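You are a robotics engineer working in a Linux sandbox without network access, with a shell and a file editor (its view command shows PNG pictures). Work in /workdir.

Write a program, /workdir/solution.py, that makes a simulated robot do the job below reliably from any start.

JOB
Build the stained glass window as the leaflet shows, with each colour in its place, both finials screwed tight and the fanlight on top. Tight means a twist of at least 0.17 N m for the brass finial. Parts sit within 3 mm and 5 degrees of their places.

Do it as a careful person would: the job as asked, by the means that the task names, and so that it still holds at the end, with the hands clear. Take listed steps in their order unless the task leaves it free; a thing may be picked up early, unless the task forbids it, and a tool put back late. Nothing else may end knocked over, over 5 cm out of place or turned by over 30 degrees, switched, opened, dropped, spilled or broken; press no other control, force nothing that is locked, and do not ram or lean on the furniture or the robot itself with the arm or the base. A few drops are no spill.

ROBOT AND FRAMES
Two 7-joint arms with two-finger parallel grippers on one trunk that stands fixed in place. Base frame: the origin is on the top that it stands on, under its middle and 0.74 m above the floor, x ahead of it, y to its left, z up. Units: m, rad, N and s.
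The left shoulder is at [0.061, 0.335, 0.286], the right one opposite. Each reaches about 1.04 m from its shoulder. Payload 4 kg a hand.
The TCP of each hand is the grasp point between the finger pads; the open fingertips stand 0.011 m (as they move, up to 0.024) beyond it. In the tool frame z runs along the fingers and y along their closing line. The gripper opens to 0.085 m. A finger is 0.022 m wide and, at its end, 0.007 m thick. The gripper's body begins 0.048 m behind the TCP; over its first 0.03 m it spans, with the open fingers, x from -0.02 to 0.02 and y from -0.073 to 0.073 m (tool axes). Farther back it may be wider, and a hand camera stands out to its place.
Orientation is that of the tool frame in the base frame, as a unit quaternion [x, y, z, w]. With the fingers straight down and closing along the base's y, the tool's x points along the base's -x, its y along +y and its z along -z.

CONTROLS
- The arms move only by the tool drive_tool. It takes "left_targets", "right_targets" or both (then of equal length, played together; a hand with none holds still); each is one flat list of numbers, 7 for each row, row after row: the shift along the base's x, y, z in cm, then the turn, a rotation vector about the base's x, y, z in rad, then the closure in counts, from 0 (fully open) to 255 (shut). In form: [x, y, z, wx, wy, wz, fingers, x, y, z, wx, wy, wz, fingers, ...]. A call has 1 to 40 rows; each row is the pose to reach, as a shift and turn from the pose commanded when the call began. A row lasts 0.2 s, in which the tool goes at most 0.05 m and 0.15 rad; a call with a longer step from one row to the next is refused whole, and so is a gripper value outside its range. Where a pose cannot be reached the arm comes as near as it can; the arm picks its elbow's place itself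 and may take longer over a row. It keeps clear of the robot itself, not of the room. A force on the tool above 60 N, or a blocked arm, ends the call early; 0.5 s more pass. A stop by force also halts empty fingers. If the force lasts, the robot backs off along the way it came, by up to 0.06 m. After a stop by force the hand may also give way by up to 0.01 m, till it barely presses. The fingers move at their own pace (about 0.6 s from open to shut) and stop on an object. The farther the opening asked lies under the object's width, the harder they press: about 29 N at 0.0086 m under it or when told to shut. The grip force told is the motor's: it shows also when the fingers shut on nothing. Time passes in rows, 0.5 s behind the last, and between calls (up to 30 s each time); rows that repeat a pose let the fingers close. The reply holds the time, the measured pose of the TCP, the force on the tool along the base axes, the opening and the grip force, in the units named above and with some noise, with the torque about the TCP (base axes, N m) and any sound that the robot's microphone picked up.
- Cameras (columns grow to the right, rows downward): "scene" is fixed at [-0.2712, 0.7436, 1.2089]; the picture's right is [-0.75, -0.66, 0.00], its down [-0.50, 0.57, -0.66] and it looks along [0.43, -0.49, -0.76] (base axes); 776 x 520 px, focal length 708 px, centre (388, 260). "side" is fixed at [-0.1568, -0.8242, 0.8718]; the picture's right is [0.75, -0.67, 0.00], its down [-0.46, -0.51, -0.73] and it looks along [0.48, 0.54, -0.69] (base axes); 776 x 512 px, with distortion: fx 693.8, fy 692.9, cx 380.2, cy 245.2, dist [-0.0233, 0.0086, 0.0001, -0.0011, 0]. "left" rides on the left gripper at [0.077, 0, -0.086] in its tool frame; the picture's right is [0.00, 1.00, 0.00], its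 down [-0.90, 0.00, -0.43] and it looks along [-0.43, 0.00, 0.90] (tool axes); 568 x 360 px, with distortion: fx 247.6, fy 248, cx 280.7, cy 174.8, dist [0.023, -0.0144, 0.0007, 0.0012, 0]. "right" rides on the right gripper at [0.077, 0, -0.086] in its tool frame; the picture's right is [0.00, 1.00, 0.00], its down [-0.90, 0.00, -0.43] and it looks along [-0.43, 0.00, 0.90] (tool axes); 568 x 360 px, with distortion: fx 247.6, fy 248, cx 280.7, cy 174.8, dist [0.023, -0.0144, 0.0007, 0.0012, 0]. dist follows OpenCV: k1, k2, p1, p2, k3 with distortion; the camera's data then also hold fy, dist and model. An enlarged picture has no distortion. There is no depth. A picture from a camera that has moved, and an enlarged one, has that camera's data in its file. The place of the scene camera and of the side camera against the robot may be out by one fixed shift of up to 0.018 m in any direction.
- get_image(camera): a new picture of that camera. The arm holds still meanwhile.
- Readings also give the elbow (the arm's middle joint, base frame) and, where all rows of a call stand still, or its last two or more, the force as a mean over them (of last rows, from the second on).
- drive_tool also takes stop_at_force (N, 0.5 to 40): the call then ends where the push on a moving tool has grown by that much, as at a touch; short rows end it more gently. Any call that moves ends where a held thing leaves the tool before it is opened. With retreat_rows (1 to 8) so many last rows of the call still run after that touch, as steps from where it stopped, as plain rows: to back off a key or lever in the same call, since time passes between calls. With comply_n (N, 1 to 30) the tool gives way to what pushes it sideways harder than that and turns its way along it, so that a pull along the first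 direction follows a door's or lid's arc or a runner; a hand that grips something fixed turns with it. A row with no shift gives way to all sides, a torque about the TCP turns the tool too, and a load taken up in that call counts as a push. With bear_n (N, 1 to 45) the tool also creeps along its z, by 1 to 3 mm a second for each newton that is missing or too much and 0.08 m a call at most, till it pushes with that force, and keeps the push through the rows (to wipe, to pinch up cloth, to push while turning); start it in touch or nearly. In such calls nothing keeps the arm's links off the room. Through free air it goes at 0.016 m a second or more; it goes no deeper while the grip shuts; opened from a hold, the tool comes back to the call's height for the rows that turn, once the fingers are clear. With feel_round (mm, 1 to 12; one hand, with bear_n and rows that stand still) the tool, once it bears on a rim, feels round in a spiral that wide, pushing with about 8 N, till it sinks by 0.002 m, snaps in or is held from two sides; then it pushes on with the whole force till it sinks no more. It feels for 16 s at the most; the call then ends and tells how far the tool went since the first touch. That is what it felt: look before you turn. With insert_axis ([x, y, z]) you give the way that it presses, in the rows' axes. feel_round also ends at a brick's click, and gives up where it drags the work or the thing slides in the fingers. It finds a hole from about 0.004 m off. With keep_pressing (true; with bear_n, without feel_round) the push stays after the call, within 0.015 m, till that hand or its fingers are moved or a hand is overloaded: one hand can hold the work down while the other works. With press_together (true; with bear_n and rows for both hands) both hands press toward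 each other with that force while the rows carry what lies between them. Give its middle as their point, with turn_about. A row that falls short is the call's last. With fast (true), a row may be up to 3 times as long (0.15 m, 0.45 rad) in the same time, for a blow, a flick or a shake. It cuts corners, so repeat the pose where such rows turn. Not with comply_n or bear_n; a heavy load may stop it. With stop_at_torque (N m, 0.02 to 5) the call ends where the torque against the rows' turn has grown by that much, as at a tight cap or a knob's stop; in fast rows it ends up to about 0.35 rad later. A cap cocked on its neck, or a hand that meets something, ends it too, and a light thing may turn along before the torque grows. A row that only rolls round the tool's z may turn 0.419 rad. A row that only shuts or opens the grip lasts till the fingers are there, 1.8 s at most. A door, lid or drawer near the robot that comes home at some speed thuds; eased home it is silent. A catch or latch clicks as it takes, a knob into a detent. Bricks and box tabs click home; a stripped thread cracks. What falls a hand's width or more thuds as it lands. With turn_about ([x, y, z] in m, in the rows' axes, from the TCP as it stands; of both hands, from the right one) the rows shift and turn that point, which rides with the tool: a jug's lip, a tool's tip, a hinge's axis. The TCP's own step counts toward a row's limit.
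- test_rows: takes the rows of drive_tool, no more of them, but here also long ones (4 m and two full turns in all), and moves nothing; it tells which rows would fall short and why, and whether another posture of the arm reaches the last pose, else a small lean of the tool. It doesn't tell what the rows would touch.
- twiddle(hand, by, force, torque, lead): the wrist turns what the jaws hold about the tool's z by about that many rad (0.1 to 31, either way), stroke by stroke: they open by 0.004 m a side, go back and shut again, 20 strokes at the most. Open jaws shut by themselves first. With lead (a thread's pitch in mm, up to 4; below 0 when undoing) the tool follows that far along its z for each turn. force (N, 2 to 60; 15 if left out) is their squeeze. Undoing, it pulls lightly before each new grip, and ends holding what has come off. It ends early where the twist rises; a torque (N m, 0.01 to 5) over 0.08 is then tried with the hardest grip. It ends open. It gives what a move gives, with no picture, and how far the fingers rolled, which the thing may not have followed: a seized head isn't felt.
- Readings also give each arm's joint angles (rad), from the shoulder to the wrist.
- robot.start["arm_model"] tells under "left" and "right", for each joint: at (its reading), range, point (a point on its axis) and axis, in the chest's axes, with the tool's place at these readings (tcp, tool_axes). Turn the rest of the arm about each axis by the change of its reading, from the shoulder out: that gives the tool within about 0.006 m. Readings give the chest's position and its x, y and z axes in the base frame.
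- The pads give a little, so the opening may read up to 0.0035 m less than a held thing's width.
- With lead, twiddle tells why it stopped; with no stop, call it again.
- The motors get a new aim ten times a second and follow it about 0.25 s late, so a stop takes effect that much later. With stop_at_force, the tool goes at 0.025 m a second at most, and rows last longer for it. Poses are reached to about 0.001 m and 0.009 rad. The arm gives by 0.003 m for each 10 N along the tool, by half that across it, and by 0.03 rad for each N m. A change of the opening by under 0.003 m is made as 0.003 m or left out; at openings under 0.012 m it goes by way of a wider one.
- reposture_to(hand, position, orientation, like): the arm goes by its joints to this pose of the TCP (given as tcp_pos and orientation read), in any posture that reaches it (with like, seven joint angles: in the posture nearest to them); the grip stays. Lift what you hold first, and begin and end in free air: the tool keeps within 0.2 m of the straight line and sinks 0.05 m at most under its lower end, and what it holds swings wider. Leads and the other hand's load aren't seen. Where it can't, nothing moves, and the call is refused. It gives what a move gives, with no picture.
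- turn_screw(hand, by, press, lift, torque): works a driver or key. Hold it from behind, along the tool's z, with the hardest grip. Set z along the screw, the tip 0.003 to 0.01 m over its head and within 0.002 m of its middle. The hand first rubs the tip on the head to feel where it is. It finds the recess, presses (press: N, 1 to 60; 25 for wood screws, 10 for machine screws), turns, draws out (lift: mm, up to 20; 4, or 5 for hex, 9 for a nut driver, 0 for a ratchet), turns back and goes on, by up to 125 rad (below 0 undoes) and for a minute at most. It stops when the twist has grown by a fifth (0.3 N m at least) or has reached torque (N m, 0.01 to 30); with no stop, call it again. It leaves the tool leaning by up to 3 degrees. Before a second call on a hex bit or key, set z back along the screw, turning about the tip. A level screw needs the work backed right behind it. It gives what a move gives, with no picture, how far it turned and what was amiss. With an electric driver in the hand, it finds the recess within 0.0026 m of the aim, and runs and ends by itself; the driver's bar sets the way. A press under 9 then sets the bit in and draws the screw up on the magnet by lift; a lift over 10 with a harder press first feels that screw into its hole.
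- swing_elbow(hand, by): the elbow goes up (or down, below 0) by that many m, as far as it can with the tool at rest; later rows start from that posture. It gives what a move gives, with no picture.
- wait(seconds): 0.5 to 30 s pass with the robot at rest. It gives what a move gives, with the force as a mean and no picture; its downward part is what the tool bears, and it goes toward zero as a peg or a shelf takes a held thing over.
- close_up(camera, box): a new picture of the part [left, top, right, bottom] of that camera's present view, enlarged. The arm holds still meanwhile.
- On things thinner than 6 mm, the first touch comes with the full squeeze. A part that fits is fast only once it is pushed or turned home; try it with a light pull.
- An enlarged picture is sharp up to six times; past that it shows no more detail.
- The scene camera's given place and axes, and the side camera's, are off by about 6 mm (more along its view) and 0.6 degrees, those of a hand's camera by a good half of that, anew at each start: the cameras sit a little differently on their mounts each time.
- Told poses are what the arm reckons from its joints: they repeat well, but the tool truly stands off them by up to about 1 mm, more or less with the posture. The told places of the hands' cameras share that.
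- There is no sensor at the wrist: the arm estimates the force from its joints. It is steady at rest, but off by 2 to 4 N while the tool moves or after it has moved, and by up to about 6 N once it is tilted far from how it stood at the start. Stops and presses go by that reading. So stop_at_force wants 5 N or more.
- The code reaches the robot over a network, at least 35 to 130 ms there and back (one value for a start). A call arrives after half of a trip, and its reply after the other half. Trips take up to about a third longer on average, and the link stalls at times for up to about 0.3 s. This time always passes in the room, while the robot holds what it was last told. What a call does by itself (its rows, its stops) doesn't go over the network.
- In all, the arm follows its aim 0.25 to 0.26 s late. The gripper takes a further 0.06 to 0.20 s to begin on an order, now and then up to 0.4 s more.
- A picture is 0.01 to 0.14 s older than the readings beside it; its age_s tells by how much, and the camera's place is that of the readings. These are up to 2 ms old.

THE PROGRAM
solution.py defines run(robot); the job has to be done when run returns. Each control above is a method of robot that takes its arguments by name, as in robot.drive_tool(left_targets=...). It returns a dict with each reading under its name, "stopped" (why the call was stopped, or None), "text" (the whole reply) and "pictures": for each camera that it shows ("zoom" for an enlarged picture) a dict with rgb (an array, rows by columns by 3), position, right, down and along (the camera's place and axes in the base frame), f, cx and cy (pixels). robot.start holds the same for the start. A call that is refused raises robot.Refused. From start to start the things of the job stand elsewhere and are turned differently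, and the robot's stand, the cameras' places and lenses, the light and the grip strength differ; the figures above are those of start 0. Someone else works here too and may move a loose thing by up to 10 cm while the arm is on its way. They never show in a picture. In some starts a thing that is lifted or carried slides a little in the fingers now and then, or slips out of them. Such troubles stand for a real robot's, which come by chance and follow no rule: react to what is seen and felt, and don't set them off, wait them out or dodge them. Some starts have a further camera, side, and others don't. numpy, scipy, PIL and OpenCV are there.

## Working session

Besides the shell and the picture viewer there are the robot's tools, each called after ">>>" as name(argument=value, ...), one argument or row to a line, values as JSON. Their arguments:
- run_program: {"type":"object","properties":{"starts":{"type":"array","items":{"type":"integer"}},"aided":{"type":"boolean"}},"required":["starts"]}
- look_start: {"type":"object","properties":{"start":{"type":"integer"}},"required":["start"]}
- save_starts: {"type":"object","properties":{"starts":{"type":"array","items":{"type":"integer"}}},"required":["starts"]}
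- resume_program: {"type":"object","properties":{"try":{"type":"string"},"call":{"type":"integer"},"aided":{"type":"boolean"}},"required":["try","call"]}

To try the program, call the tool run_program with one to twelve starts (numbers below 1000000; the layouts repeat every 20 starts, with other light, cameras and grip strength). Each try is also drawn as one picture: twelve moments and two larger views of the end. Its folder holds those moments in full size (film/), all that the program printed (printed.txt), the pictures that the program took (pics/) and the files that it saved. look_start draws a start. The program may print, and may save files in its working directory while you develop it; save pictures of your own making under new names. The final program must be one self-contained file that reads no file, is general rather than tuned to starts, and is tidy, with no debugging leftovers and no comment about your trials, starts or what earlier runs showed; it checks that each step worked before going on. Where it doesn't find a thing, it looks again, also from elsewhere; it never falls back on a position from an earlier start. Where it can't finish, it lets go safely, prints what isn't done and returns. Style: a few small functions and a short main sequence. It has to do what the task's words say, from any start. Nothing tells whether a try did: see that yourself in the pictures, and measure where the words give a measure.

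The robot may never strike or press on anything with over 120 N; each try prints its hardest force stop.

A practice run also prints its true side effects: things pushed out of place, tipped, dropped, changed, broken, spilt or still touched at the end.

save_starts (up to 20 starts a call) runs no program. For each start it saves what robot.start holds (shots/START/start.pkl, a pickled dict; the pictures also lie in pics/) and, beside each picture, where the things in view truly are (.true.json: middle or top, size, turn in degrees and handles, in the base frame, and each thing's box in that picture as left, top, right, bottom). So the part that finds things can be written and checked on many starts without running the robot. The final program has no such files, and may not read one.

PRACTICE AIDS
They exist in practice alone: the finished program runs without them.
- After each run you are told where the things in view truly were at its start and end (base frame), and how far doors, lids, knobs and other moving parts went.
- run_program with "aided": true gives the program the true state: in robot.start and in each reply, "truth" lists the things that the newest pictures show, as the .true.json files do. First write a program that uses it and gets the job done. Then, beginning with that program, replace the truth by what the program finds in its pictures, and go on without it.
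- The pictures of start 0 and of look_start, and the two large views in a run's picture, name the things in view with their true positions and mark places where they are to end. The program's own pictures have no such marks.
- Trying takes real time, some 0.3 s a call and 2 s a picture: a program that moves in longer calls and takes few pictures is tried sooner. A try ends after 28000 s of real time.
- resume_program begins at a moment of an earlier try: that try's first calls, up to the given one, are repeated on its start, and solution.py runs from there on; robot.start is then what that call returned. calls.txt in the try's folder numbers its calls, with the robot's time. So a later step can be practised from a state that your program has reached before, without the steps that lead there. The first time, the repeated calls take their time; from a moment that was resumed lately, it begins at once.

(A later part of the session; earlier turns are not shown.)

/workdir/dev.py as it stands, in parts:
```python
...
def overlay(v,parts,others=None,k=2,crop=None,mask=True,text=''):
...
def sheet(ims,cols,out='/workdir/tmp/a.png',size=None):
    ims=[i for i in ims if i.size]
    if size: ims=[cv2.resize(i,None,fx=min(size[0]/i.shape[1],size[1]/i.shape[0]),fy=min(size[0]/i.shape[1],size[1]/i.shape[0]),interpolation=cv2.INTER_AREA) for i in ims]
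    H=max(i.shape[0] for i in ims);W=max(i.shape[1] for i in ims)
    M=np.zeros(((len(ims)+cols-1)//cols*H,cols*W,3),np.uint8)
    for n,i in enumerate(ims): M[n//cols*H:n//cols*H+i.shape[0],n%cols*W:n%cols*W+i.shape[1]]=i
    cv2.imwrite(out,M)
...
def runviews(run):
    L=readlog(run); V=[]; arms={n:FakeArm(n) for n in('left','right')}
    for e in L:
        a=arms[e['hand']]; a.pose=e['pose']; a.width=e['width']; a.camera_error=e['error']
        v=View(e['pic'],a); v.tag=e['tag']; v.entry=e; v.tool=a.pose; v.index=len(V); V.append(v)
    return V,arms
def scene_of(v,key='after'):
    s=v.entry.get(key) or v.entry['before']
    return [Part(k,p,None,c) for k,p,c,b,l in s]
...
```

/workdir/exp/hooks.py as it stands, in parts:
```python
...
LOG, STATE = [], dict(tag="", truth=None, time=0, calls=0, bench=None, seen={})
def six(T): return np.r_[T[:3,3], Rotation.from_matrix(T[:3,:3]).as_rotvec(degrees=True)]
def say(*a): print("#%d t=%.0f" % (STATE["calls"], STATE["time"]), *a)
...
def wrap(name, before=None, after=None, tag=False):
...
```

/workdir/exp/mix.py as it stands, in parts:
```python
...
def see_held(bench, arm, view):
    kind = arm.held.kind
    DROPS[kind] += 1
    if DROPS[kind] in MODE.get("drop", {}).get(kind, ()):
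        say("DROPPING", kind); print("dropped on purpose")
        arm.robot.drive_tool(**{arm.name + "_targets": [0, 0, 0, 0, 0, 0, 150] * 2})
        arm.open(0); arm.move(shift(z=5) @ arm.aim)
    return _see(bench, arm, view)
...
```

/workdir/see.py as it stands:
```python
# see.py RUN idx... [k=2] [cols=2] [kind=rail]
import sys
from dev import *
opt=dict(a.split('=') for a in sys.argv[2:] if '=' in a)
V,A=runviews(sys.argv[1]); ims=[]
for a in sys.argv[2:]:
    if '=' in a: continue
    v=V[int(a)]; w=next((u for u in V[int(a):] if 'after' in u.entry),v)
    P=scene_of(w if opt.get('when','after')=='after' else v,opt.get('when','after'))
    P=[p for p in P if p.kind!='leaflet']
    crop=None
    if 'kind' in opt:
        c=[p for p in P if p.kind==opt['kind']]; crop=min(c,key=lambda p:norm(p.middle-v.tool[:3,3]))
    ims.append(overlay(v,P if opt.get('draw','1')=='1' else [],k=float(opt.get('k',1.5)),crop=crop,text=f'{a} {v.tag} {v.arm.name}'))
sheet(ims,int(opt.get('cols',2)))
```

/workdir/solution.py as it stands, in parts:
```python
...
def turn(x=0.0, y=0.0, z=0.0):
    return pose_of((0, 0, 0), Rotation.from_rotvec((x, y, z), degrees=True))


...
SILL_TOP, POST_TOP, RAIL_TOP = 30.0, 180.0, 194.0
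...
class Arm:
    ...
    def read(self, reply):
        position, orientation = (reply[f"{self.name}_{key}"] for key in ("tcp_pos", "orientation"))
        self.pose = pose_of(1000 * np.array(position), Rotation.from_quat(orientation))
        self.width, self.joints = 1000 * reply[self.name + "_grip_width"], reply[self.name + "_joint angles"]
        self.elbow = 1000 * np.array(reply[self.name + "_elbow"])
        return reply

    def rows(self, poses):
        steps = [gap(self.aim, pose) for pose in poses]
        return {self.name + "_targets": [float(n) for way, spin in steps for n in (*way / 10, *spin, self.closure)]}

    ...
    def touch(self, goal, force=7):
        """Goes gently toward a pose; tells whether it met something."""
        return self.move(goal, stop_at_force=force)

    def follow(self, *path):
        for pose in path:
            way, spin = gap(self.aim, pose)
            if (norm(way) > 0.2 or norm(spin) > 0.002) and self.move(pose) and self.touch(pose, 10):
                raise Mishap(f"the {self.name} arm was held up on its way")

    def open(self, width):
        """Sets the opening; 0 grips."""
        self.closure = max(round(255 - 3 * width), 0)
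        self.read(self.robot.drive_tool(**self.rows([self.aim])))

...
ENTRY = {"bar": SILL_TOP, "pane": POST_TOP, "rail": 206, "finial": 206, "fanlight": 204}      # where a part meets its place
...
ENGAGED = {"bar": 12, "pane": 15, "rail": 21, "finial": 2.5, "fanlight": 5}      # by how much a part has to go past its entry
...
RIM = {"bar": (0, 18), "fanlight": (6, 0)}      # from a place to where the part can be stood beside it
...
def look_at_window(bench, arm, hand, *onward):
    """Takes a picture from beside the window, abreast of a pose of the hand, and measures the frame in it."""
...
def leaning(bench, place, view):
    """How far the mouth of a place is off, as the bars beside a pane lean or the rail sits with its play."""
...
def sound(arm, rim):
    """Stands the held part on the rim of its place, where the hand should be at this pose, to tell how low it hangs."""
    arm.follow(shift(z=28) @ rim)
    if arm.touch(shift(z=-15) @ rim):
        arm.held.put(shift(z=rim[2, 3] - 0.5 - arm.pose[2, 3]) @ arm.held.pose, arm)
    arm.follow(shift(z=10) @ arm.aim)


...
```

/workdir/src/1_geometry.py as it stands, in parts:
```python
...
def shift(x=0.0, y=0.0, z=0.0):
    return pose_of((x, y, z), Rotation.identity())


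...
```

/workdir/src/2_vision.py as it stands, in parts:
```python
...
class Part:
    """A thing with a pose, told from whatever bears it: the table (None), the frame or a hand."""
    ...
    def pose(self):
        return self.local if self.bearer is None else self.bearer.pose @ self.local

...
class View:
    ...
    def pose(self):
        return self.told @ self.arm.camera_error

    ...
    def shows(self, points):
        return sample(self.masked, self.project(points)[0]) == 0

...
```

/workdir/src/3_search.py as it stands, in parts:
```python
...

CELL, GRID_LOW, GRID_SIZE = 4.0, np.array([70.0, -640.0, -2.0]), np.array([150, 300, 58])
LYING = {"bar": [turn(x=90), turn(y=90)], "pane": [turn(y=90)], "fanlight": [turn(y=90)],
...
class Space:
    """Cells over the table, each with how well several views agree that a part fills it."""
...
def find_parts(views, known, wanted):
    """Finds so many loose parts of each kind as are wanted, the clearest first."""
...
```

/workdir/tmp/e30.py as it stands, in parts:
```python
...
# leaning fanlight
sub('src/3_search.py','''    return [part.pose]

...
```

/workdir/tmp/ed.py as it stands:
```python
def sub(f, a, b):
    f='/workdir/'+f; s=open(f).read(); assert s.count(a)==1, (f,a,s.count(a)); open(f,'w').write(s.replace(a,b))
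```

>>> run_program(
  starts=[32,34,35,37,38,30],
)

```text
start 32: the program ran to its end; ended at 1410 s after 961 calls; force stops 0; side effects: none; picture: runs/025_start32/film.png
truly, at the start (base frame, m): orosi window frame middle [0.38, 0.02, 0.103], turned -90.0 degrees; grooved bar middle [0.39, 0.37, 0.102], turned -90.0 degrees; grooved bar middle [0.39, 0.31, 0.102], turned -90.0 degrees; grooved bar middle [0.39, 0.25, 0.102], turned -90.0 degrees; red pane middle [0.405, -0.42, 0.033], turned -90.0 degrees; blue pane middle [0.405, -0.5, 0.033], turned -90.0 degrees; blue pane middle [0.48, -0.5, 0.033], turned -90.0 degrees; red pane middle [0.48, -0.34, 0.033], turned -90.0 degrees; yellow pane middle [0.33, -0.34, 0.033], turned -90.0 degrees; green pane middle [0.255, -0.42, 0.033], turned -90.0 degrees; green pane middle [0.33, -0.42, 0.033], turned -90.0 degrees; yellow pane middle [0.48, -0.42, 0.033], turned -90.0 degrees; blue pane middle [0.405, -0.34, 0.033], turned -90.0 degrees; red pane middle [0.255, -0.34, 0.033], turned -90.0 degrees; red pane middle [0.33, -0.5, 0.033], turned -90.0 degrees; blue pane middle [0.254, -0.5, 0.033], turned -90.0 degrees
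truly, at the end (base frame, m): orosi window frame middle [0.381, 0.02, 0.103], turned -90.0 degrees; grooved bar middle [0.381, 0.02, 0.099], turned -90.0 degrees; grooved bar middle [0.381, 0.081, 0.099], turned -90.0 degrees; grooved bar middle [0.381, -0.041, 0.099], turned -90.0 degrees; red pane middle [0.381, -0.01, 0.155], turned -90.0 degrees; blue pane middle [0.381, -0.01, 0.055], turned -90.0 degrees; blue pane middle [0.381, -0.071, 0.155], turned -90.0 degrees; red pane middle [0.38, -0.072, 0.055], turned -90.0 degrees; yellow pane middle [0.381, -0.071, 0.105], turned -90.0 degrees; green pane middle [0.38, 0.051, 0.105], turned -90.0 degrees; green pane middle [0.38, -0.01, 0.105], turned -90.0 degrees; yellow pane middle [0.381, 0.112, 0.105], turned -90.0 degrees; blue pane middle [0.381, 0.111, 0.155], turned -90.0 degrees; red pane middle [0.381, 0.051, 0.155], turned -90.0 degrees; red pane middle [0.381, 0.112, 0.055], turned -90.0 degrees; blue pane middle [0.381, 0.051, 0.055], turned -90.0 degrees

start 34: the program ran to its end; ended at 1914 s after 1606 calls; force stops 0; side effects: none; picture: runs/025_start34/film.png
truly, at the start (base frame, m): orosi window frame middle [0.38, 0.02, 0.103], turned -90.0 degrees; grooved bar middle [0.39, 0.37, 0.102], turned -90.0 degrees; grooved bar middle [0.39, 0.31, 0.102], turned -90.0 degrees; grooved bar middle [0.39, 0.25, 0.102], turned -90.0 degrees; red pane middle [0.405, -0.42, 0.033], turned -90.0 degrees; blue pane middle [0.405, -0.5, 0.033], turned -90.0 degrees; blue pane middle [0.48, -0.5, 0.033], turned -90.0 degrees; red pane middle [0.48, -0.34, 0.033], turned -90.0 degrees; yellow pane middle [0.33, -0.34, 0.033], turned -90.0 degrees; green pane middle [0.255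, -0.42, 0.033], turned -90.0 degrees; green pane middle [0.33, -0.42, 0.033], turned -90.0 degrees; yellow pane middle [0.48, -0.42, 0.033], turned -90.0 degrees; blue pane middle [0.405, -0.34, 0.033], turned -90.0 degrees; red pane middle [0.255, -0.34, 0.033], turned -90.0 degrees; red pane middle [0.33, -0.5, 0.033], turned -90.0 degrees; blue pane middle [0.254, -0.5, 0.033], turned -90.0 degrees
truly, at the end (base frame, m): orosi window frame middle [0.38, 0.02, 0.103], turned -90.0 degrees; grooved bar middle [0.38, 0.081, 0.099], turned -90.0 degrees; grooved bar middle [0.38, 0.02, 0.099], turned -90.0 degrees; grooved bar middle [0.38, -0.041, 0.099], turned -90.0 degrees; red pane middle [0.381, -0.011, 0.155], turned -90.0 degrees; blue pane middle [0.381, -0.072, 0.155], turned -90.0 degrees; blue pane middle [0.38, 0.051, 0.055], turned -90.0 degrees; red pane middle [0.38, -0.072, 0.055], turned -90.0 degrees; yellow pane middle [0.381, -0.072, 0.105], turned -90.0 degrees; green pane middle [0.38, 0.05, 0.105], turned -90.0 degrees; green pane middle [0.38, -0.011, 0.105], turned -90.0 degrees; yellow pane middle [0.38, 0.111, 0.105], turned -90.0 degrees; blue pane middle [0.38, 0.112, 0.155], turned -90.0 degrees; red pane middle [0.38, 0.05, 0.155], turned -90.0 degrees; red pane middle [0.38, 0.112, 0.055], turned -91.0 degrees; blue pane middle [0.38, -0.01, 0.055], turned -90.0 degrees

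start 35: the program ran to its end; ended at 1478 s after 966 calls; force stops 0; side effects: none; picture: runs/025_start35/film.png
truly, at the start (base frame, m): orosi window frame middle [0.38, 0.02, 0.103], turned -90.0 degrees; grooved bar middle [0.39, 0.37, 0.102], turned -90.0 degrees; grooved bar middle [0.39, 0.31, 0.102], turned -90.0 degrees; grooved bar middle [0.39, 0.25, 0.102], turned -90.0 degrees; red pane middle [0.405, -0.42, 0.033], turned -90.0 degrees; blue pane middle [0.405, -0.5, 0.033], turned -90.0 degrees; blue pane middle [0.48, -0.5, 0.033], turned -90.0 degrees; red pane middle [0.48, -0.34, 0.033], turned -90.0 degrees; yellow pane middle [0.33, -0.34, 0.033], turned -90.0 degrees; green pane middle [0.255, -0.42, 0.033], turned -90.0 degrees; green pane middle [0.33, -0.42, 0.033], turned -90.0 degrees; yellow pane middle [0.48, -0.42, 0.033], turned -90.0 degrees; blue pane middle [0.405, -0.34, 0.033], turned -90.0 degrees; red pane middle [0.255, -0.34, 0.033], turned -90.0 degrees; red pane middle [0.33, -0.5, 0.033], turned -90.0 degrees; blue pane middle [0.254, -0.5, 0.033], turned -90.0 degrees
truly, at the end (base frame, m): orosi window frame middle [0.38, 0.02, 0.103], turned -90.0 degrees; grooved bar middle [0.38, 0.02, 0.099], turned -90.0 degrees; grooved bar middle [0.38, 0.081, 0.099], turned -90.0 degrees; grooved bar middle [0.38, -0.041, 0.099], turned -90.0 degrees; red pane middle [0.38, 0.112, 0.055], turned -90.0 degrees; blue pane middle [0.379, -0.072, 0.155], turned -90.0 degrees; blue pane middle [0.38, 0.051, 0.055], turned -90.0 degrees; red pane middle [0.38, -0.011, 0.155], turned -90.0 degrees; yellow pane middle [0.38, -0.072, 0.105], turned -90.0 degrees; green pane middle [0.38, 0.05,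 0.105], turned -90.0 degrees; green pane middle [0.38, -0.011, 0.105], turned 90.0 degrees; yellow pane middle [0.38, 0.112, 0.105], turned -90.0 degrees; blue pane middle [0.38, 0.111, 0.155], turned -90.0 degrees; red pane middle [0.38, 0.05, 0.155], turned -90.0 degrees; red pane middle [0.38, -0.071, 0.055], turned -90.0 degrees; blue pane middle [0.38, -0.011, 0.055], turned 90.0 degrees

start 37: the program ran to its end; ended at 1472 s after 963 calls; force stops 0; side effects: none; picture: runs/025_start37/film.png
truly, at the start (base frame, m): orosi window frame middle [0.38, 0.02, 0.103], turned -90.0 degrees; grooved bar middle [0.39, 0.37, 0.102], turned -90.0 degrees; grooved bar middle [0.39, 0.31, 0.102], turned -90.0 degrees; grooved bar middle [0.39, 0.25, 0.102], turned -90.0 degrees; red pane middle [0.405, -0.42, 0.033], turned -90.0 degrees; blue pane middle [0.405, -0.5, 0.033], turned -90.0 degrees; blue pane middle [0.48, -0.5, 0.033], turned -90.0 degrees; red pane middle [0.48, -0.34, 0.033], turned -90.0 degrees; yellow pane middle [0.33, -0.34, 0.033], turned -90.0 degrees; green pane middle [0.255, -0.42, 0.033], turned -90.0 degrees; green pane middle [0.33, -0.42, 0.033], turned -90.0 degrees; yellow pane middle [0.48, -0.42, 0.033], turned -90.0 degrees; blue pane middle [0.405, -0.34, 0.033], turned -90.0 degrees; red pane middle [0.255, -0.34, 0.033], turned -90.0 degrees; red pane middle [0.33, -0.5, 0.033], turned -90.0 degrees; blue pane middle [0.254, -0.5, 0.033], turned -90.0 degrees
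truly, at the end (base frame, m): orosi window frame middle [0.38, 0.02, 0.103], turned -90.0 degrees; grooved bar middle [0.38, -0.041, 0.099], turned -90.0 degrees; grooved bar middle [0.38, 0.081, 0.099], turned -90.0 degrees; grooved bar middle [0.38, 0.02, 0.099], turned -90.0 degrees; red pane middle [0.381, -0.011, 0.155], turned -90.0 degrees; blue pane middle [0.38, -0.071, 0.155], turned -90.0 degrees; blue pane middle [0.38, -0.011, 0.055], turned -90.0 degrees; red pane middle [0.379, -0.072, 0.055], turned -90.0 degrees; yellow pane middle [0.38, -0.071, 0.105], turned -90.0 degrees; green pane middle [0.381, 0.05, 0.105], turned -90.0 degrees; green pane middle [0.38, -0.01, 0.105], turned -90.0 degrees; yellow pane middle [0.381, 0.111, 0.105], turned -90.0 degrees; blue pane middle [0.381, 0.111, 0.155], turned -90.0 degrees; red pane middle [0.38, 0.05, 0.155], turned -90.0 degrees; red pane middle [0.38, 0.112, 0.055], turned -90.0 degrees; blue pane middle [0.38, 0.05, 0.055], turned 90.0 degrees

start 38: the program ran to its end; ended at 1471 s after 987 calls; force stops 0; side effects: none; picture: runs/025_start38/film.png
truly, at the start (base frame, m): orosi window frame middle [0.394, 0.025, 0.103], turned -87.0 degrees; grooved bar middle [0.39, 0.37, 0.102], turned -90.0 degrees; grooved bar middle [0.39, 0.31, 0.102], turned -90.0 degrees; grooved bar middle [0.39, 0.25, 0.102], turned -90.0 degrees; red pane middle [0.405, -0.42, 0.033], turned -90.0 degrees; blue pane middle [0.405, -0.5, 0.033], turned -90.0 degrees; blue pane middle [0.48, -0.5, 0.033], turned -90.0 degrees; red pane middle [0.48, -0.34, 0.033], turned -90.0 degrees; yellow pane middle [0.33, -0.34, 0.033], turned -90.0 degrees; green pane middle [0.255, -0.42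, 0.033], turned -90.0 degrees; green pane middle [0.33, -0.42, 0.033], turned -90.0 degrees; yellow pane middle [0.48, -0.42, 0.033], turned -90.0 degrees; blue pane middle [0.405, -0.34, 0.033], turned -90.0 degrees; red pane middle [0.255, -0.34, 0.033], turned -90.0 degrees; red pane middle [0.33, -0.5, 0.033], turned -90.0 degrees; blue pane middle [0.254, -0.5, 0.033], turned -90.0 degrees
truly, at the end (base frame, m): orosi window frame middle [0.394, 0.026, 0.103], turned -87.0 degrees; grooved bar middle [0.391, 0.087, 0.099], turned -87.0 degrees; grooved bar middle [0.394, 0.026, 0.099], turned -87.0 degrees; grooved bar middle [0.397, -0.035, 0.099], turned -87.0 degrees; red pane middle [0.396, -0.004, 0.155], turned -87.0 degrees; blue pane middle [0.39, 0.117, 0.155], turned -87.0 degrees; blue pane middle [0.393, 0.056, 0.055], turned -87.0 degrees; red pane middle [0.389, 0.118, 0.055], turned -87.0 degrees; yellow pane middle [0.399, -0.065, 0.105], turned -87.0 degrees; green pane middle [0.393, 0.056, 0.105], turned -87.0 degrees; green pane middle [0.396, -0.004, 0.105], turned -87.0 degrees; yellow pane middle [0.39, 0.118, 0.105], turned -87.0 degrees; blue pane middle [0.399, -0.065, 0.155], turned -87.0 degrees; red pane middle [0.392, 0.056, 0.155], turned -87.0 degrees; red pane middle [0.398, -0.066, 0.055], turned -87.0 degrees; blue pane middle [0.395, -0.004, 0.055], turned -87.0 degrees

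start 30: the program ran to its end; ended at 1646 s after 1250 calls; force stops 0; side effects: none; picture: runs/025_start30/film.png
truly, at the start (base frame, m): orosi window frame middle [0.385, 0.019, 0.103], turned -89.0 degrees; grooved bar middle [0.39, 0.37, 0.102], turned -90.0 degrees; grooved bar middle [0.39, 0.31, 0.102], turned -90.0 degrees; grooved bar middle [0.39, 0.25, 0.102], turned -90.0 degrees; red pane middle [0.405, -0.42, 0.033], turned -90.0 degrees; blue pane middle [0.405, -0.5, 0.033], turned -90.0 degrees; blue pane middle [0.48, -0.5, 0.033], turned -90.0 degrees; red pane middle [0.48, -0.34, 0.033], turned -90.0 degrees; yellow pane middle [0.33, -0.34, 0.033], turned -90.0 degrees; green pane middle [0.255, -0.42, 0.033], turned -90.0 degrees; green pane middle [0.33, -0.42, 0.033], turned -90.0 degrees; yellow pane middle [0.48, -0.42, 0.033], turned -90.0 degrees; blue pane middle [0.405, -0.34, 0.033], turned -90.0 degrees; red pane middle [0.255, -0.34, 0.033], turned -90.0 degrees; red pane middle [0.33, -0.5, 0.033], turned -90.0 degrees; blue pane middle [0.254, -0.5, 0.033], turned -90.0 degrees
truly, at the end (base frame, m): orosi window frame middle [0.385, 0.02, 0.103], turned -89.0 degrees; grooved bar middle [0.384, 0.081, 0.099], turned -89.0 degrees; grooved bar middle [0.385, 0.02, 0.099], turned -89.0 degrees; grooved bar middle [0.387, -0.041, 0.099], turned -89.0 degrees; red pane middle [0.386, -0.011, 0.155], turned -88.0 degrees; blue pane middle [0.384, 0.05, 0.055], turned -89.0 degrees; blue pane middle [0.383, 0.111, 0.155], turned -88.0 degrees; red pane middle [0.382, 0.112, 0.055], turned -88.0 degrees; yellow pane middle [0.388, -0.072, 0.105], turned -89.0 degrees; green pane middle [0.385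, 0.05, 0.105], turned -89.0 degrees; green pane middle [0.385, -0.011, 0.105], turned -89.0 degrees; yellow pane middle [0.383, 0.111, 0.105], turned -89.0 degrees; blue pane middle [0.388, -0.072, 0.155], turned -89.0 degrees; red pane middle [0.385, 0.05, 0.155], turned -89.0 degrees; red pane middle [0.387, -0.072, 0.055], turned -89.0 degrees; blue pane middle [0.385, -0.011, 0.055], turned -89.0 degrees
```

```bash
cd /workdir && ./sm 025 3 | cut -c1-230; grep -h "torque test" runs/025_start32/printed.txt | cut -c1-120;  grep -h "torque test" runs/025_start38/printed.txt | head -9 | cut -c1-120; grep -c crack runs/025*/printed.txt
```

```text
025_start30 t=1636 s8 snd5.68 ba s6 snd3.66 ba snd0.56 ba pa pa s4 pa pa pa pa pa s6 pa pa pa pa pa ra fi:set down fi:set down fi fi:set down fi:set down fi1 snd-1.78 fa1 BUILT real 2648 MB 251 cpu 266
025_start32 t=1400 s11 snd9.46 ba snd-0.56 ba snd1.69 ba pa pa pa s16 pa pa s5 pa pa pa pa s6 pa s5 pa pa ra2 fi fi:set down fi snd-1.21 fa BUILT real 2236 MB 258 cpu 190
025_start34 t=1914 snd0.49 ba s8 snd7.11 ba snd0.31 ba2 pa pa pa pa pa pa pa pa pa pa pa pa ra2 fi fi:set down fi2 ! ! ! ! ! ! ! ! ! ! ! ! ! real 2557 MB 259 cpu 245
      #918 t=1186 in [-0.15 -1.79 9.31]
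      #919 t=1209 twiddle the grip shut on nothing ['time: 1208.8', '[0.3802, 0.1429, 0.2316]']
      #919 t=1209 screwed False
   !! the finial does not sit in its place
      #986 t=1280 survey: frame [380.31 20.36 0.14] leaflet [ 526.59 -416.85 0.37] 1 loose of 2 pic 143
      #986 t=1280 fanlight [495. 311. 51.] up [ 0.01 -0. 1. ] 0.96
      #986 t=1280 ==== place finial [125. 194.]
   !! no finial is found within reach
      #1048 t=1347 survey: frame [380.51 20.28 0.07] leaflet [ 526.59 -416.85 0.37] 1 loose of 2 pic 161
      #1048 t=1347 fanlight [495. 310. 51.] up [ 0.01 -0. 1. ] 0.91
      #1048 t=1347 ==== place finial [125. 194.]
   !! no finial is found within reach
   !! ENOUGH
025_start35 t=1468 snd0.1 ba1 s9 snd7.57 ba4 snd0.58 ba pa pa pa pa pa pa pa pa pa pa pa pa raX ra1 fi1 fi:set down fi:set down fi1 snd-1.36 fa2 BUILT real 2291 MB 251 cpu 192
025_start37 t=1463 snd0.06 ba snd-0.15 ba s10 snd7.84 ba pa pa pa s6 pa pa pa pa pa pa pa pa pa ra fi1 fi:set down fi snd-1.76 fa BUILT real 2304 MB 250 cpu 222
025_start38 t=1461 s9 snd7.47 ba s7 snd5.9 ba s10 snd8.36 ba1 pa pa pa pa pa pa pa pa pa pa pa pa raX raX ra4 fi fi:set down fiX fiX fi snd-2.57 fa BUILT real 2404 MB 263 cpu 191
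#719 t=1028     torque test 0 turned -0.000 [0.09, 0.29, 0.08]
#720 t=1029     torque test 0.01 turned 0.004 [0.14, 0.25, 0.23]
#721 t=1030     torque test 0.02 turned 0.017 [0.16, 0.25, 0.3]
#722 t=1032     torque test 0.03 turned 0.029 [0.42, -0.1, 0.25]
#723 t=1033     torque test 0.045 turned 0.039 [0.04, 0.21, 0.4]
#724 t=1034     torque test 0.06 turned 0.051 [0.09, 0.32, 0.44]
#725 t=1036     torque test 0.09 turned 0.082 [0.14, 0.24, 0.37]
#726 t=1037     torque test 0.12 turned 0.111 [0.61, 0.18, 0.3]
#727 t=1038     torque test 0.1 turned 0.105 [0.32, 0.12, 0.06]
#903 t=1345     torque test 0 turned -0.002 [0.1, 0.25, 0.29]
#904 t=1347     torque test 0.01 turned 0.004 [0.1, 0.26, 0.4]
#905 t=1348     torque test 0.02 turned 0.017 [0.19, 0.22, 0.47]
#906 t=1350     torque test 0.03 turned 0.027 [0.19, 0.24, 0.45]
#907 t=1351     torque test 0.045 turned 0.038 [0.13, 0.31, 0.33]
#908 t=1352     torque test 0.06 turned 0.054 [0.14, 0.33, 0.45]
#909 t=1354     torque test 0.09 turned 0.081 [0.17, 0.14, 0.49]
#910 t=1355     torque test 0.12 turned 0.110 [-0.13, 0.18, 0.43]
#911 t=1356     torque test 0.1 turned 0.105 [-0.02, 0.25, 0.08]
#786 t=1083     torque test 0 turned 0.000 [0.04, -0.16, -0.03]
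#787 t=1084     torque test 0.01 turned 0.004 [0.01, -0.13, 0.19]
#788 t=1086     torque test 0.02 turned 0.006 [0.21, -0.25, 0.29]
#789 t=1087     torque test 0.03 turned 0.020 [0.24, -0.24, 0.17]
#790 t=1088     torque test 0.045 turned 0.033 [0.06, -0.18, 0.28]
#791 t=1090     torque test 0.06 turned 0.049 [0.15, -0.41, 0.17]
#792 t=1091     torque test 0.09 turned 0.081 [-0.01, -0.03, 0.44]
#793 t=1092     torque test 0.12 turned 0.107 [-0.13, -0.07, 0.34]
#794 t=1094     torque test 0.1 turned 0.103 [-0.06, -0.08, 0.09]
runs/025_start30/printed.txt:0
runs/025_start32/printed.txt:0
runs/025_start34/printed.txt:0
runs/025_start35/printed.txt:0
runs/025_start37/printed.txt:0
runs/025_start38/printed.txt:0
```

```bash
cd /workdir && for r in 025_start34 025_start38 025_start35 025_start32 025_start30 025_start37; do echo == $r; sed -n '/==== place rail/,/==== place fanlight/p' runs/$r/printed.txt | grep -E "held q|frame q| in \[|NOT IN|inspected|pick .* build|screwed" | sed 's/^#[0-9]* t=[0-9]* *//; s/  */ /g' | cut -c1-110 | awk '/^inspected/{last=$0;next} /^pick/{print last} {print}' | awk '/^frame q/{f=$0;next} /^held/{print "   " f " | " $0; next} {print}' | head -28; done 2>&1 | cut -c1-150
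```

```text
== 025_start34
inspected rail q 0.97 moved [ 0.1 -0. -1.1] turned 1 180 up [0. 0. 1.] pics 103 105
pick left rail [380. 430. 27.] build approach [-0. -0. -1.] cam [ 1. 0. -0.] goal [381. 21. 180.]
   frame q 0.83 moved [-0.71 0.02 0. 0.02] pic 106 | held q 0.92 moved [ 0.13 -1.01 -0.67 0. 0. -0. ] 
in [-0.18 -1.31 -0.62]
inspected finial q 1.06 moved [ 0.1 -0.2 0.1] turned 1 5 up [-0. 0. 1.] pics 108 113
pick left finial [290. 275. 27.] build approach [-0. -0. -1.] cam [-0. -1. 0.] goal [ 380. -104. 194.]
   frame q 0.87 moved [-0.04 -0.05 -0. 0.05] pic 114 | held q 0.8 moved [-0.16 0.6 -0.58 1.22 0.02 0. ] 
in [-0.38 -0.48 5.6 ]
screwed True
inspected finial q 1.03 moved [ 0.7 2.5 -2.6] turned 1 5 up [-0. -0.02 1. ] pics 122 124
pick left finial [511. 84. 20.] build approach [ 0. 0.02 -1. ] cam [-0.09 -1. -0.02] goal [380. 146. 194.]
   frame q 0.79 moved [-0.09 -0.34 -0.04 -0.12] pic 125 | held q 0.81 moved [-0.01 0.16 -2.11 0.08 -0.04 0.01] 
in [-0.15 -1.79 9.31]
screwed False
== 025_start38
inspected rail q 0.96 moved [-0.4 -0.9 1.6] turned 4 176 up [-0.01 0. 1. ] pics 103 105
pick left rail [379. 430. 28.] build approach [ 0.01 -0. -1. ] cam [ 1. -0. 0.01] goal [394. 26. 180.]
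   frame q 0.9 moved [ 0.74 -0. 0. 0.06] pic 106 | held q 0.93 moved [-1.28 0.26 -0.96 0. 0. -0.02] 
NOT IN [ 0.99 -0.1 55.92]
   frame q 0.88 moved [-0.17 -0. -0. 0.03] pic 107 | held q 0.92 moved [ 0.72 -0.85 -1.44 -0. 0. -0.02] 
NOT IN [-0.45 -0.57 55.48]
   frame q 0.88 moved [ 0.38 0.01 0. -0. ] pic 108 | held q 0.91 moved [ 0.16 1.19 2.2 0. -0. 0. ] 
in [-0.9 -0.05 -0.13]
inspected finial q 1.05 moved [-0. -0.1 1.8] turned 2 5 up [-0.01 -0.02 1. ] pics 110 112
pick left finial [290. 275. 27.] build approach [ 0. 0.02 -1. ] cam [-0.09 -1. -0.02] goal [401. -99. 194.]
   frame q 0.94 moved [ 0.08 0.3 0.02 -0.02] pic 113 | held q 0.88 moved [-0.15 0.15 -0.33 -0.03 -0. 0. ] 
in [-1.05 0.17 6.43]
screwed True
inspected finial q 0.96 moved [-1.4 0.5 -1.2] turned 1 1 up [-0.02 0. 1. ] pics 121 123
pick left finial [519. 95. 20.] build approach [ 0. -0. -1.] cam [ 0. -1. 0.] goal [389. 152. 194.]
   frame q 0.82 moved [ 0.03 -0.14 -0.02 -0.06] pic 124 | held q 0.77 moved [-0.2 0.59 -1.44 1.21 -0.02 0.01] 
NOT IN [ 0.33 -0.11 41.92]
   frame q 0.83 moved [-0.33 0.1 0.01 0.06] pic 125 | held q 0.73 moved [-0.08 0.7 0.62 1.29 0. 0. ] 
NOT IN [-0.43 0.08 41.81]
   frame q 0.89 moved [-0.1 -0.01 -0. -0.02] pic 126 | held q 0.73 moved [-0.17 0.32 -0.42 0.64 0.01 0.01] 
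in [-0.62 1.15 4.78]
screwed True
== 025_start35
inspected rail q 0.97 moved [0.6 0.1 0.3] turned 6 6 up [0.05 0.01 1. ] pics 103 105
pick left rail [318. 445. 27.] build approach [-0.05 0.01 -1. ] cam [ 0.99 -0.13 -0.05] goal [380. 19. 180.]
   frame q 0.86 moved [ 1.13 -0. 0.01 0.19] pic 106 | held q 0.92 moved [-0.26 1.5 -0.93 0. 0. -0.02] 
NOT IN [-0.62 -0.8 56.01]
   frame q 0.86 moved [-0.39 0. -0. 0.08] pic 107 | held q 0.89 moved [-0.13 -0.75 0.35 0. 0. -0.01] 
in [-0.3 1.55 -0.44]
inspected finial q 1.05 moved [0.6 0.5 1.1] turned 1 0 up [-0.02 0. 1. ] pics 109 111
pick left finial [290. 276. 27.] build approach [-0. -0. -1.] cam [-0. -1. 0.] goal [ 381. -106. 194.]
   frame q 0.43 moved [-0.17 0.16 0.01 -0.06] pic 112 | held q 0.83 moved [-0.29 0.7 -0.55 1.18 -0.02 0. ] 
in [-0.43 1.48 5.94]
screwed True
inspected finial q 1.0 moved [-0.7 0.3 0.2] turned 0 0 up [-0.01 -0.01 1. ] pics 120 122
pick left finial [261. 80. 20.] build approach [ 0. 0.01 -1. ] cam [-0. -1. -0.01] goal [380. 144. 194.]
   frame q 0.92 moved [-0.35 0.51 0.05 0.17] pic 123 | held q 0.73 moved [-0.15 0.69 -1.11 1.44 -0.02 -0. ] 
in [0.1 0.92 5.66]
screwed True
== 025_start32
inspected rail q 0.97 moved [-0.2 0.5 -2.6] turned 4 4 up [0. 0. 1.] pics 103 105
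pick left rail [339. 439. 27.] build approach [-0. 0. -1.] cam [ 0.99 -0.14 -0. ] goal [381. 21. 180.]
   frame q 0.8 moved [0.34 0. 0. 0.03] pic 106 | held q 0.83 moved [ 1.21 -0. 0.69 0. -0. 0.01] 
in [-0.15 -1.61 0.88]
inspected finial q 1.03 moved [ 0.7 -0.4 -0.2] turned 1 5 up [-0.01 -0.02 1. ] pics 108 110
pick left finial [291. 275. 27.] build approach [ 0. 0.02 -1. ] cam [-0.09 -1. -0.02] goal [ 381. -104. 194.]
   frame q 0.89 moved [-0.03 0.13 0.01 0.01] pic 111 | held q 0.81 moved [ 0.44 0.53 0.16 1.02 -0.01 -0. ] 
in [-0.36 -0.74 6.85]
screwed True
inspected finial q 1.01 moved [ 0.3 0.2 -0. ] turned 0 0 up [-0.01 0. 1. ] pics 116 121
pick left finial [512. 81. 20.] build approach [ 0. -0. -1.] cam [ 0. -1. 0.] goal [382. 146. 194.]
   frame q 0.85 moved [-0.33 -0.37 -0.04 -0.08] pic 122 | held q 0.53 moved [ 0.17 0.58 -1.62 1.45 0. 0. ] 
in [-0.65 -0.11 5.16]
screwed True
== 025_start30
inspected rail q 0.94 moved [-0. 0.8 -0.2] turned 6 6 up [ 0. -0. 1.] pics 103 105
pick left rail [381. 431. 28.] build approach [-0. 0. -1.] cam [ 1. -0. -0.] goal [385. 19. 180.]
   frame q 0.93 moved [0.83 0. 0. 0.04] pic 106 | held q 0.64 moved [ 1.62 0.45 -3.39 -0. 0. 0.01] 
in [ 0.72 -0.24 -2.04]
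inspected finial q 0.91 moved [-0.3 -0.6 0.1] turned 1 1 up [ 0.01 -0. 1. ] pics 120 125
pick right finial [518. -8. 20.] build approach [-0. 0.01 -1. ] cam [ 0.5 -0.87 -0.01] goal [ 389. -106. 194.]
   frame q 0.89 moved [-0.65 0.34 0.02 -0.05] pic 126 | held q 0.86 moved [-0.08 0.47 -0.43 0.95 0.05 0. ] 
in [-0.05 -0.14 6.13]
screwed True
inspected finial q 0.99 moved [ 1.1 -1.1 -0.1] turned 1 0 up [ 0. -0.01 1. ] pics 134 136
pick left finial [265. 76. 20.] build approach [-0. 0.01 -1. ] cam [ 0. -1. -0.01] goal [383. 144. 194.]
   frame q 0.93 moved [ 0.38 -0.43 -0.05 -0.1 ] pic 137 | held q 0.76 moved [ 0.33 0.54 -1.15 1.15 0. -0. ] 
in [-1.01 0.63 5.59]
screwed True
== 025_start37
inspected rail q 0.93 moved [ 2. -0. 0.7] turned 10 10 up [ 0.03 -0. 1. ] pics 106 108
pick left rail [340. 374. 20.] build approach [ 0. 0. -1.] cam [-0.04 -1. -0. ] goal [380. 20. 179.]
   frame q 0.86 moved [ 0.94 -0. 0. 0.01] pic 109 | held q 0.94 moved [ 0.13 0.28 -1.4 -0. 0. -0. ] 
in [0.37 0.08 0.06]
inspected finial q 1.04 moved [1.1 0. 0.5] turned 2 7 up [-0.01 -0.03 1. ] pics 111 113
pick left finial [290. 275. 26.] build approach [ 0. 0.03 -1. ] cam [-0.09 -1. -0.03] goal [ 380. -105. 193.]
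   frame q 0.9 moved [ 0.04 0.71 0.04 -0.14] pic 114 | held q 0.78 moved [-0.1 0.07 0.9 0.06 -0.01 0. ] 
in [0.12 0.29 7.03]
screwed True
inspected finial q 0.99 moved [-0.7 1.4 0.2] turned 1 175 up [-0.02 0.02 1. ] pics 122 124
pick right finial [510. -8. 20.] build approach [ 0.02 -0.02 -1. ] cam [ 0.57 -0.82 0.03] goal [381. 146. 194.
   frame q 0.88 moved [-1.58 -0.44 -0.05 -0.01] pic 125 | held q 0.65 moved [-0.09 1.07 -2.19 2.32 -0.03 -0. ] 
in [-0.3 -0.24 5.46]
screwed True
```

View /workdir/runs/025_start34/film.png

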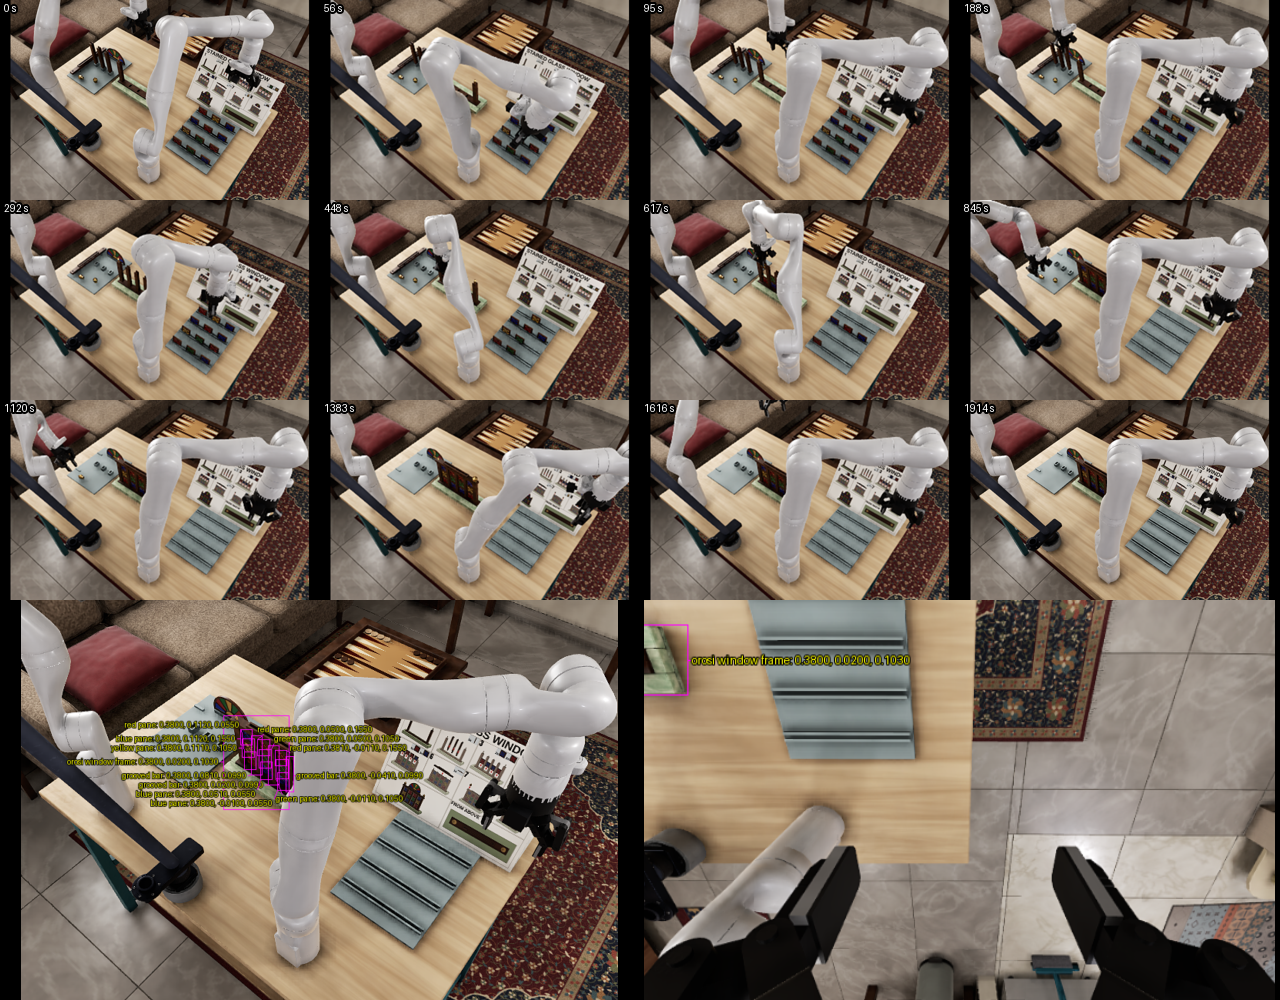

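```bash
cd /workdir && sed -n '/#905 /,/#930 /p' runs/025_start34/printed.txt | cut -c1-200; ./py see.py 025_start34 125 130 131 132 133 134 cols=3 k=1 draw=0 >/dev/null 2>&1
```

```text
(no output)
```

View /workdir/tmp/a.png

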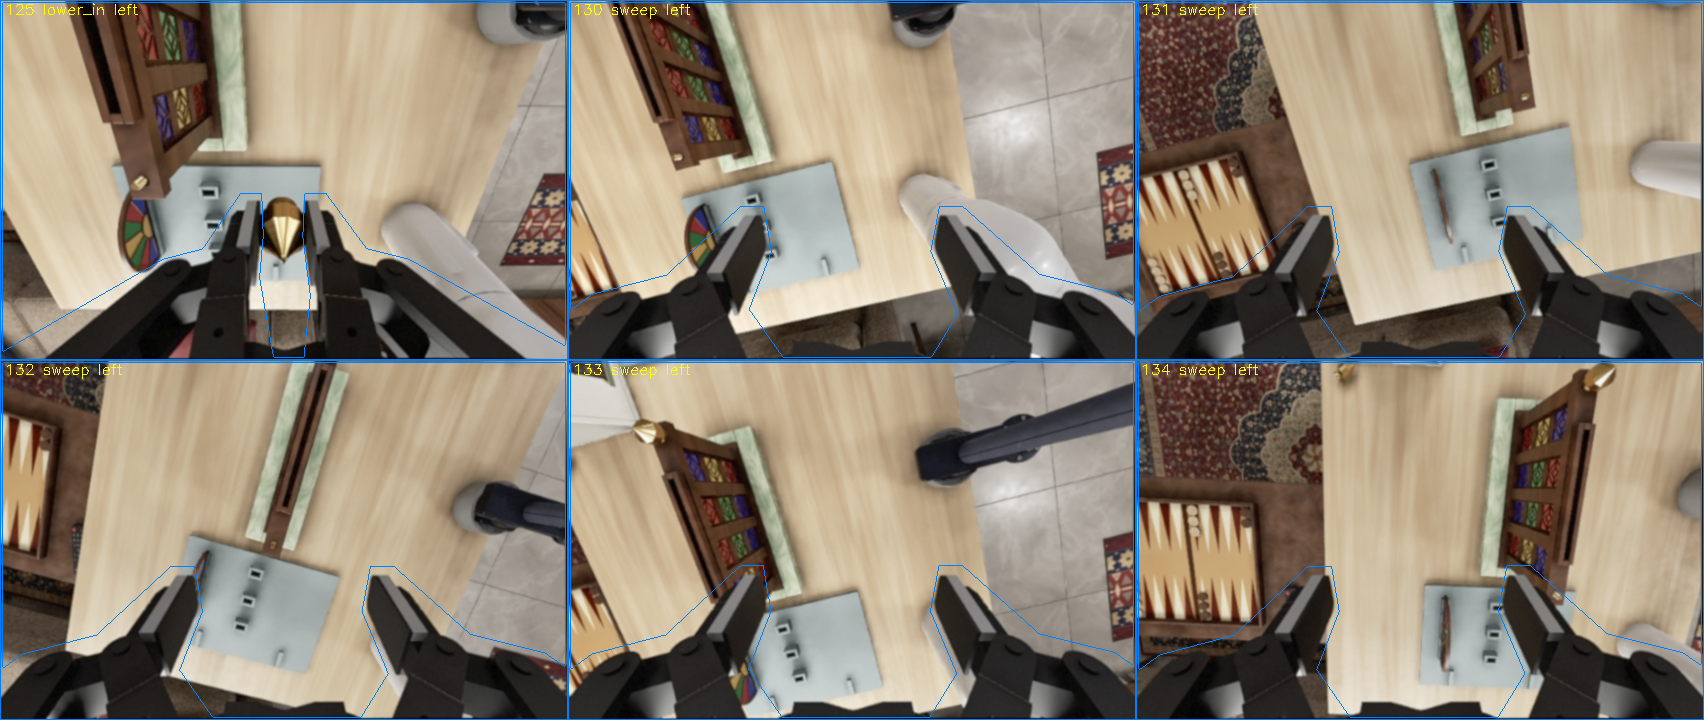

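```bash
cd /workdir && PYTHONPATH=tmp python3 - <<'EOF'
from ed import sub
sub('src/3_search.py','np.array([70.0, -640.0, -2.0]), np.array([150, 300, 58])','np.array([30.0, -640.0, -2.0]), np.array([180, 300, 58])')
EOF
cat > tmp/t35.py <<'EOF'
from dev import *
import time
V,A=runviews('025_start34')
v=V[134]; ray=v.pose[:3,:3]@inv(v.lens)@np.array([1345-1136,372-360,1]); p=v.pose[:3,3]+ray*(12-v.pose[2,3])/ray[2]; print(p)
for a in (126,144,162):
    views=V[a:a+18]; P=scene_of(views[-1]); 
    print([u.index for u in views if u.shows(p[None])[0]])
    t=time.time(); sp=Space(views); print(sp.table[[0,-1]])
    F=find_parts(views,P,Counter(finial=1)); print([(f.middle,f.pose[:3,2]) for f in F],time.time()-t)
ims=[overlay(u,[],k=3,crop=Part('finial',shift(*p))) for u in V[126:144] if u.shows(p[None])[0]]
sheet(ims,8)
EOF
./py tmp/t35.py
```

```text
[ 701.26 -175.48   12.  ]
[134, 137, 138, 140, 141, 142, 143]
[[  30. -640.    0.]
 [ 746.  548.    0.]]
[(array([ 700.06, -178.44,   15.36]), array([-0.83, -0.53,  0.17]))] 9.364099264144897
[150, 152, 155, 156, 158, 159, 160, 161]
[[  30. -640.    0.]
 [ 746.  548.    0.]]
[(array([ 701.33, -178.9 ,   12.66]), array([-0.83, -0.55,  0.05]))] 11.668322324752808
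[170, 173, 176, 177, 178, 179]
[[  30. -640.    0.]
 [ 746.  548.    0.]]
[(array([ 701.43, -179.05,   12.48]), array([-0.83, -0.56, -0.05]))] 10.463504314422607
```

```bash
cd /workdir && sed -i 's/np.array(\[30.0, -640.0, -2.0\]), np.array(\[180, 300, 58\])/np.array([70.0, -640.0, -2.0]), np.array([168, 300, 58])/' src/3_search.py && grep -l feel_round runs/*/solution.py exp/* old/*/* 2>/dev/null | head; grep -h "feel_round" -r exp runs/00*/solution.py | sort | uniq | head; grep -h -i "felt\|spiral\|sank" runs/*/printed.txt | head -5 | cut -c1-300; grep -h "twiddle" runs/025_start32/printed.txt | cut -c1-300
```

```text
#715 t=906     twiddle  ['time: 906.1', '[0.3807, -0.1046, 0.2278]']
#716 t=976     twiddle  ['time: 976.0', '[0.3809, -0.1048, 0.2255]']
#717 t=1025     twiddle the twist at the wrist rose to the torque asked for ['time: 1025.0', '[0.3809, -0.1054, 0.2249]']
#899 t=1226     twiddle  ['time: 1225.5', '[0.3812, 0.1454, 0.2273]']
#900 t=1295     twiddle  ['time: 1295.4', '[0.3807, 0.1451, 0.2243]']
#901 t=1343     twiddle the twist at the wrist rose to the torque asked for ['time: 1343.0', '[0.3808, 0.1458, 0.223]']
```

```bash
cd /workdir && cat > exp/e_feel.py <<'EOF'
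OFFS = itertools.cycle([(2.2, 0), (-1.6, 1.6), (0, -2.5), (1.8, 1.8), (-2.5, 0), (1.2, -2.2)])
def lower_in(bench, arm, place, goal, nudge):
    def hand(x, y, z):
        return bench.frame.pose @ shift(x, place.local[1, 3] + y, z) @ inv(arm.held.local)
    def rel(): return (inv(place.pose) @ arm.held.pose)[:3, 3]
    entry, final = ENTRY[place.kind], (inv(bench.frame.pose) @ goal)[2, 3]
    view = look_at_window(bench, arm, hand(0, 0, entry + 30), hand(0, 0, entry + 30), hand(0, 0, final))
    see_held(bench, arm, view)
    x, y, _ = leaning(bench, place, view)
    if place.kind in RIM: sound(arm, hand(*np.add(RIM[place.kind], (x, y)), entry))
    else: arm.follow(hand(x, y, entry + 28))
    if place.kind == "finial":
        sound(arm, hand(0, -20 * np.sign(place.local[1, 3]), RAIL_TOP)); arm.follow(shift(z=12) @ arm.aim)
    for k in range(3):
        dx, dy = np.array(next(OFFS)) * {"bar": 1.5, "pane": 2}.get(place.kind, 1)
        arm.follow(hand(x + dx, y + dy, entry + 8))
        arm.touch(hand(x + dx, y + dy, max(final - 12, entry - 20)))
        say("TRY", place.kind, (dx, dy), "touch at", rel())
        if (inv(bench.frame.pose) @ arm.held.pose)[2, 3] > entry - ENGAGED[place.kind] - 1:
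            t = STATE["time"]
            r = arm.read(arm.robot.drive_tool(**arm.rows([arm.aim] * 2), bear_n=10, feel_round=4, insert_axis=[0, 0, -1]))
            arm.aim = arm.pose
            say("   FELT %.0fs" % (STATE["time"] - t), rel(), "w %.1f" % arm.width, r["stopped"], [l for l in r["text"].split("\n") if ":" not in l[:22] or "feel" in l or "felt" in l])
        ok = (inv(bench.frame.pose) @ arm.held.pose)[2, 3] < entry - ENGAGED[place.kind]
        if k < 2 or not ok: arm.follow(shift(z=entry + 8 - (inv(bench.frame.pose) @ arm.held.pose)[2, 3]) @ arm.aim)
    if ok:
        arm.touch(shift(z=final - 12 * (place.kind != "pane") - (inv(bench.frame.pose) @ arm.held.pose)[2, 3]) @ arm.aim); say("   in", rel())
    else: arm.follow(hand(x, y, entry + 30))
    return ok
NTH = [0]
def steps(arm, label, angles):
    base, out = arm.pose, []
    for a in angles:
        goal = base @ turn(z=np.degrees(a))
        rep = arm.read(arm.robot.drive_tool(**arm.rows([goal] * 8))); arm.aim = goal
        out.append("%.3f:%.2f" % (np.radians(six(inv(base) @ arm.pose)[5]), rep[arm.name + "_ft_torque"][2]))
    say("STEPS", label, " ".join(out))
def _tq(r, m, arm):
    if not r: return
    NTH[0] += 1
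    steps(arm, "free", (0, -.01, -.02, -.04, -.08, -.04, 0))
    def tw(**k):
        rep = arm.read(arm.robot.twiddle(hand=arm.name, **k)); arm.aim = arm.pose
        say("TW", k, rep["stopped"], [l for l in rep["text"].split("\n") if "roll" in l or "heard" in l or "torque" in l])
    if NTH[0] == 2:
        for t in (0.35, 0.5, 1.0): tw(by=3, force=15, torque=t, lead=1.0)
    arm.open(0)
    steps(arm, "undo", (0, -.005, -.01, -.015, -.02, -.03, -.04, -.06, -.1, -.15, -.25, -.4, -.7))
    tw(by=6, force=15, torque=0.25, lead=1.0)
wrap("screw_on", after=_tq)
EOF
./mk '{"*": dict(skip=["pane"], panes=2)}'; (cat src/*.py exp/hooks.py exp/mix.py exp/e_feel.py; echo 'MODES = {"*": dict(skip=["pane"], panes=2)}') > solution.py; python3 -m py_compile solution.py
```

```text
(no output)
```

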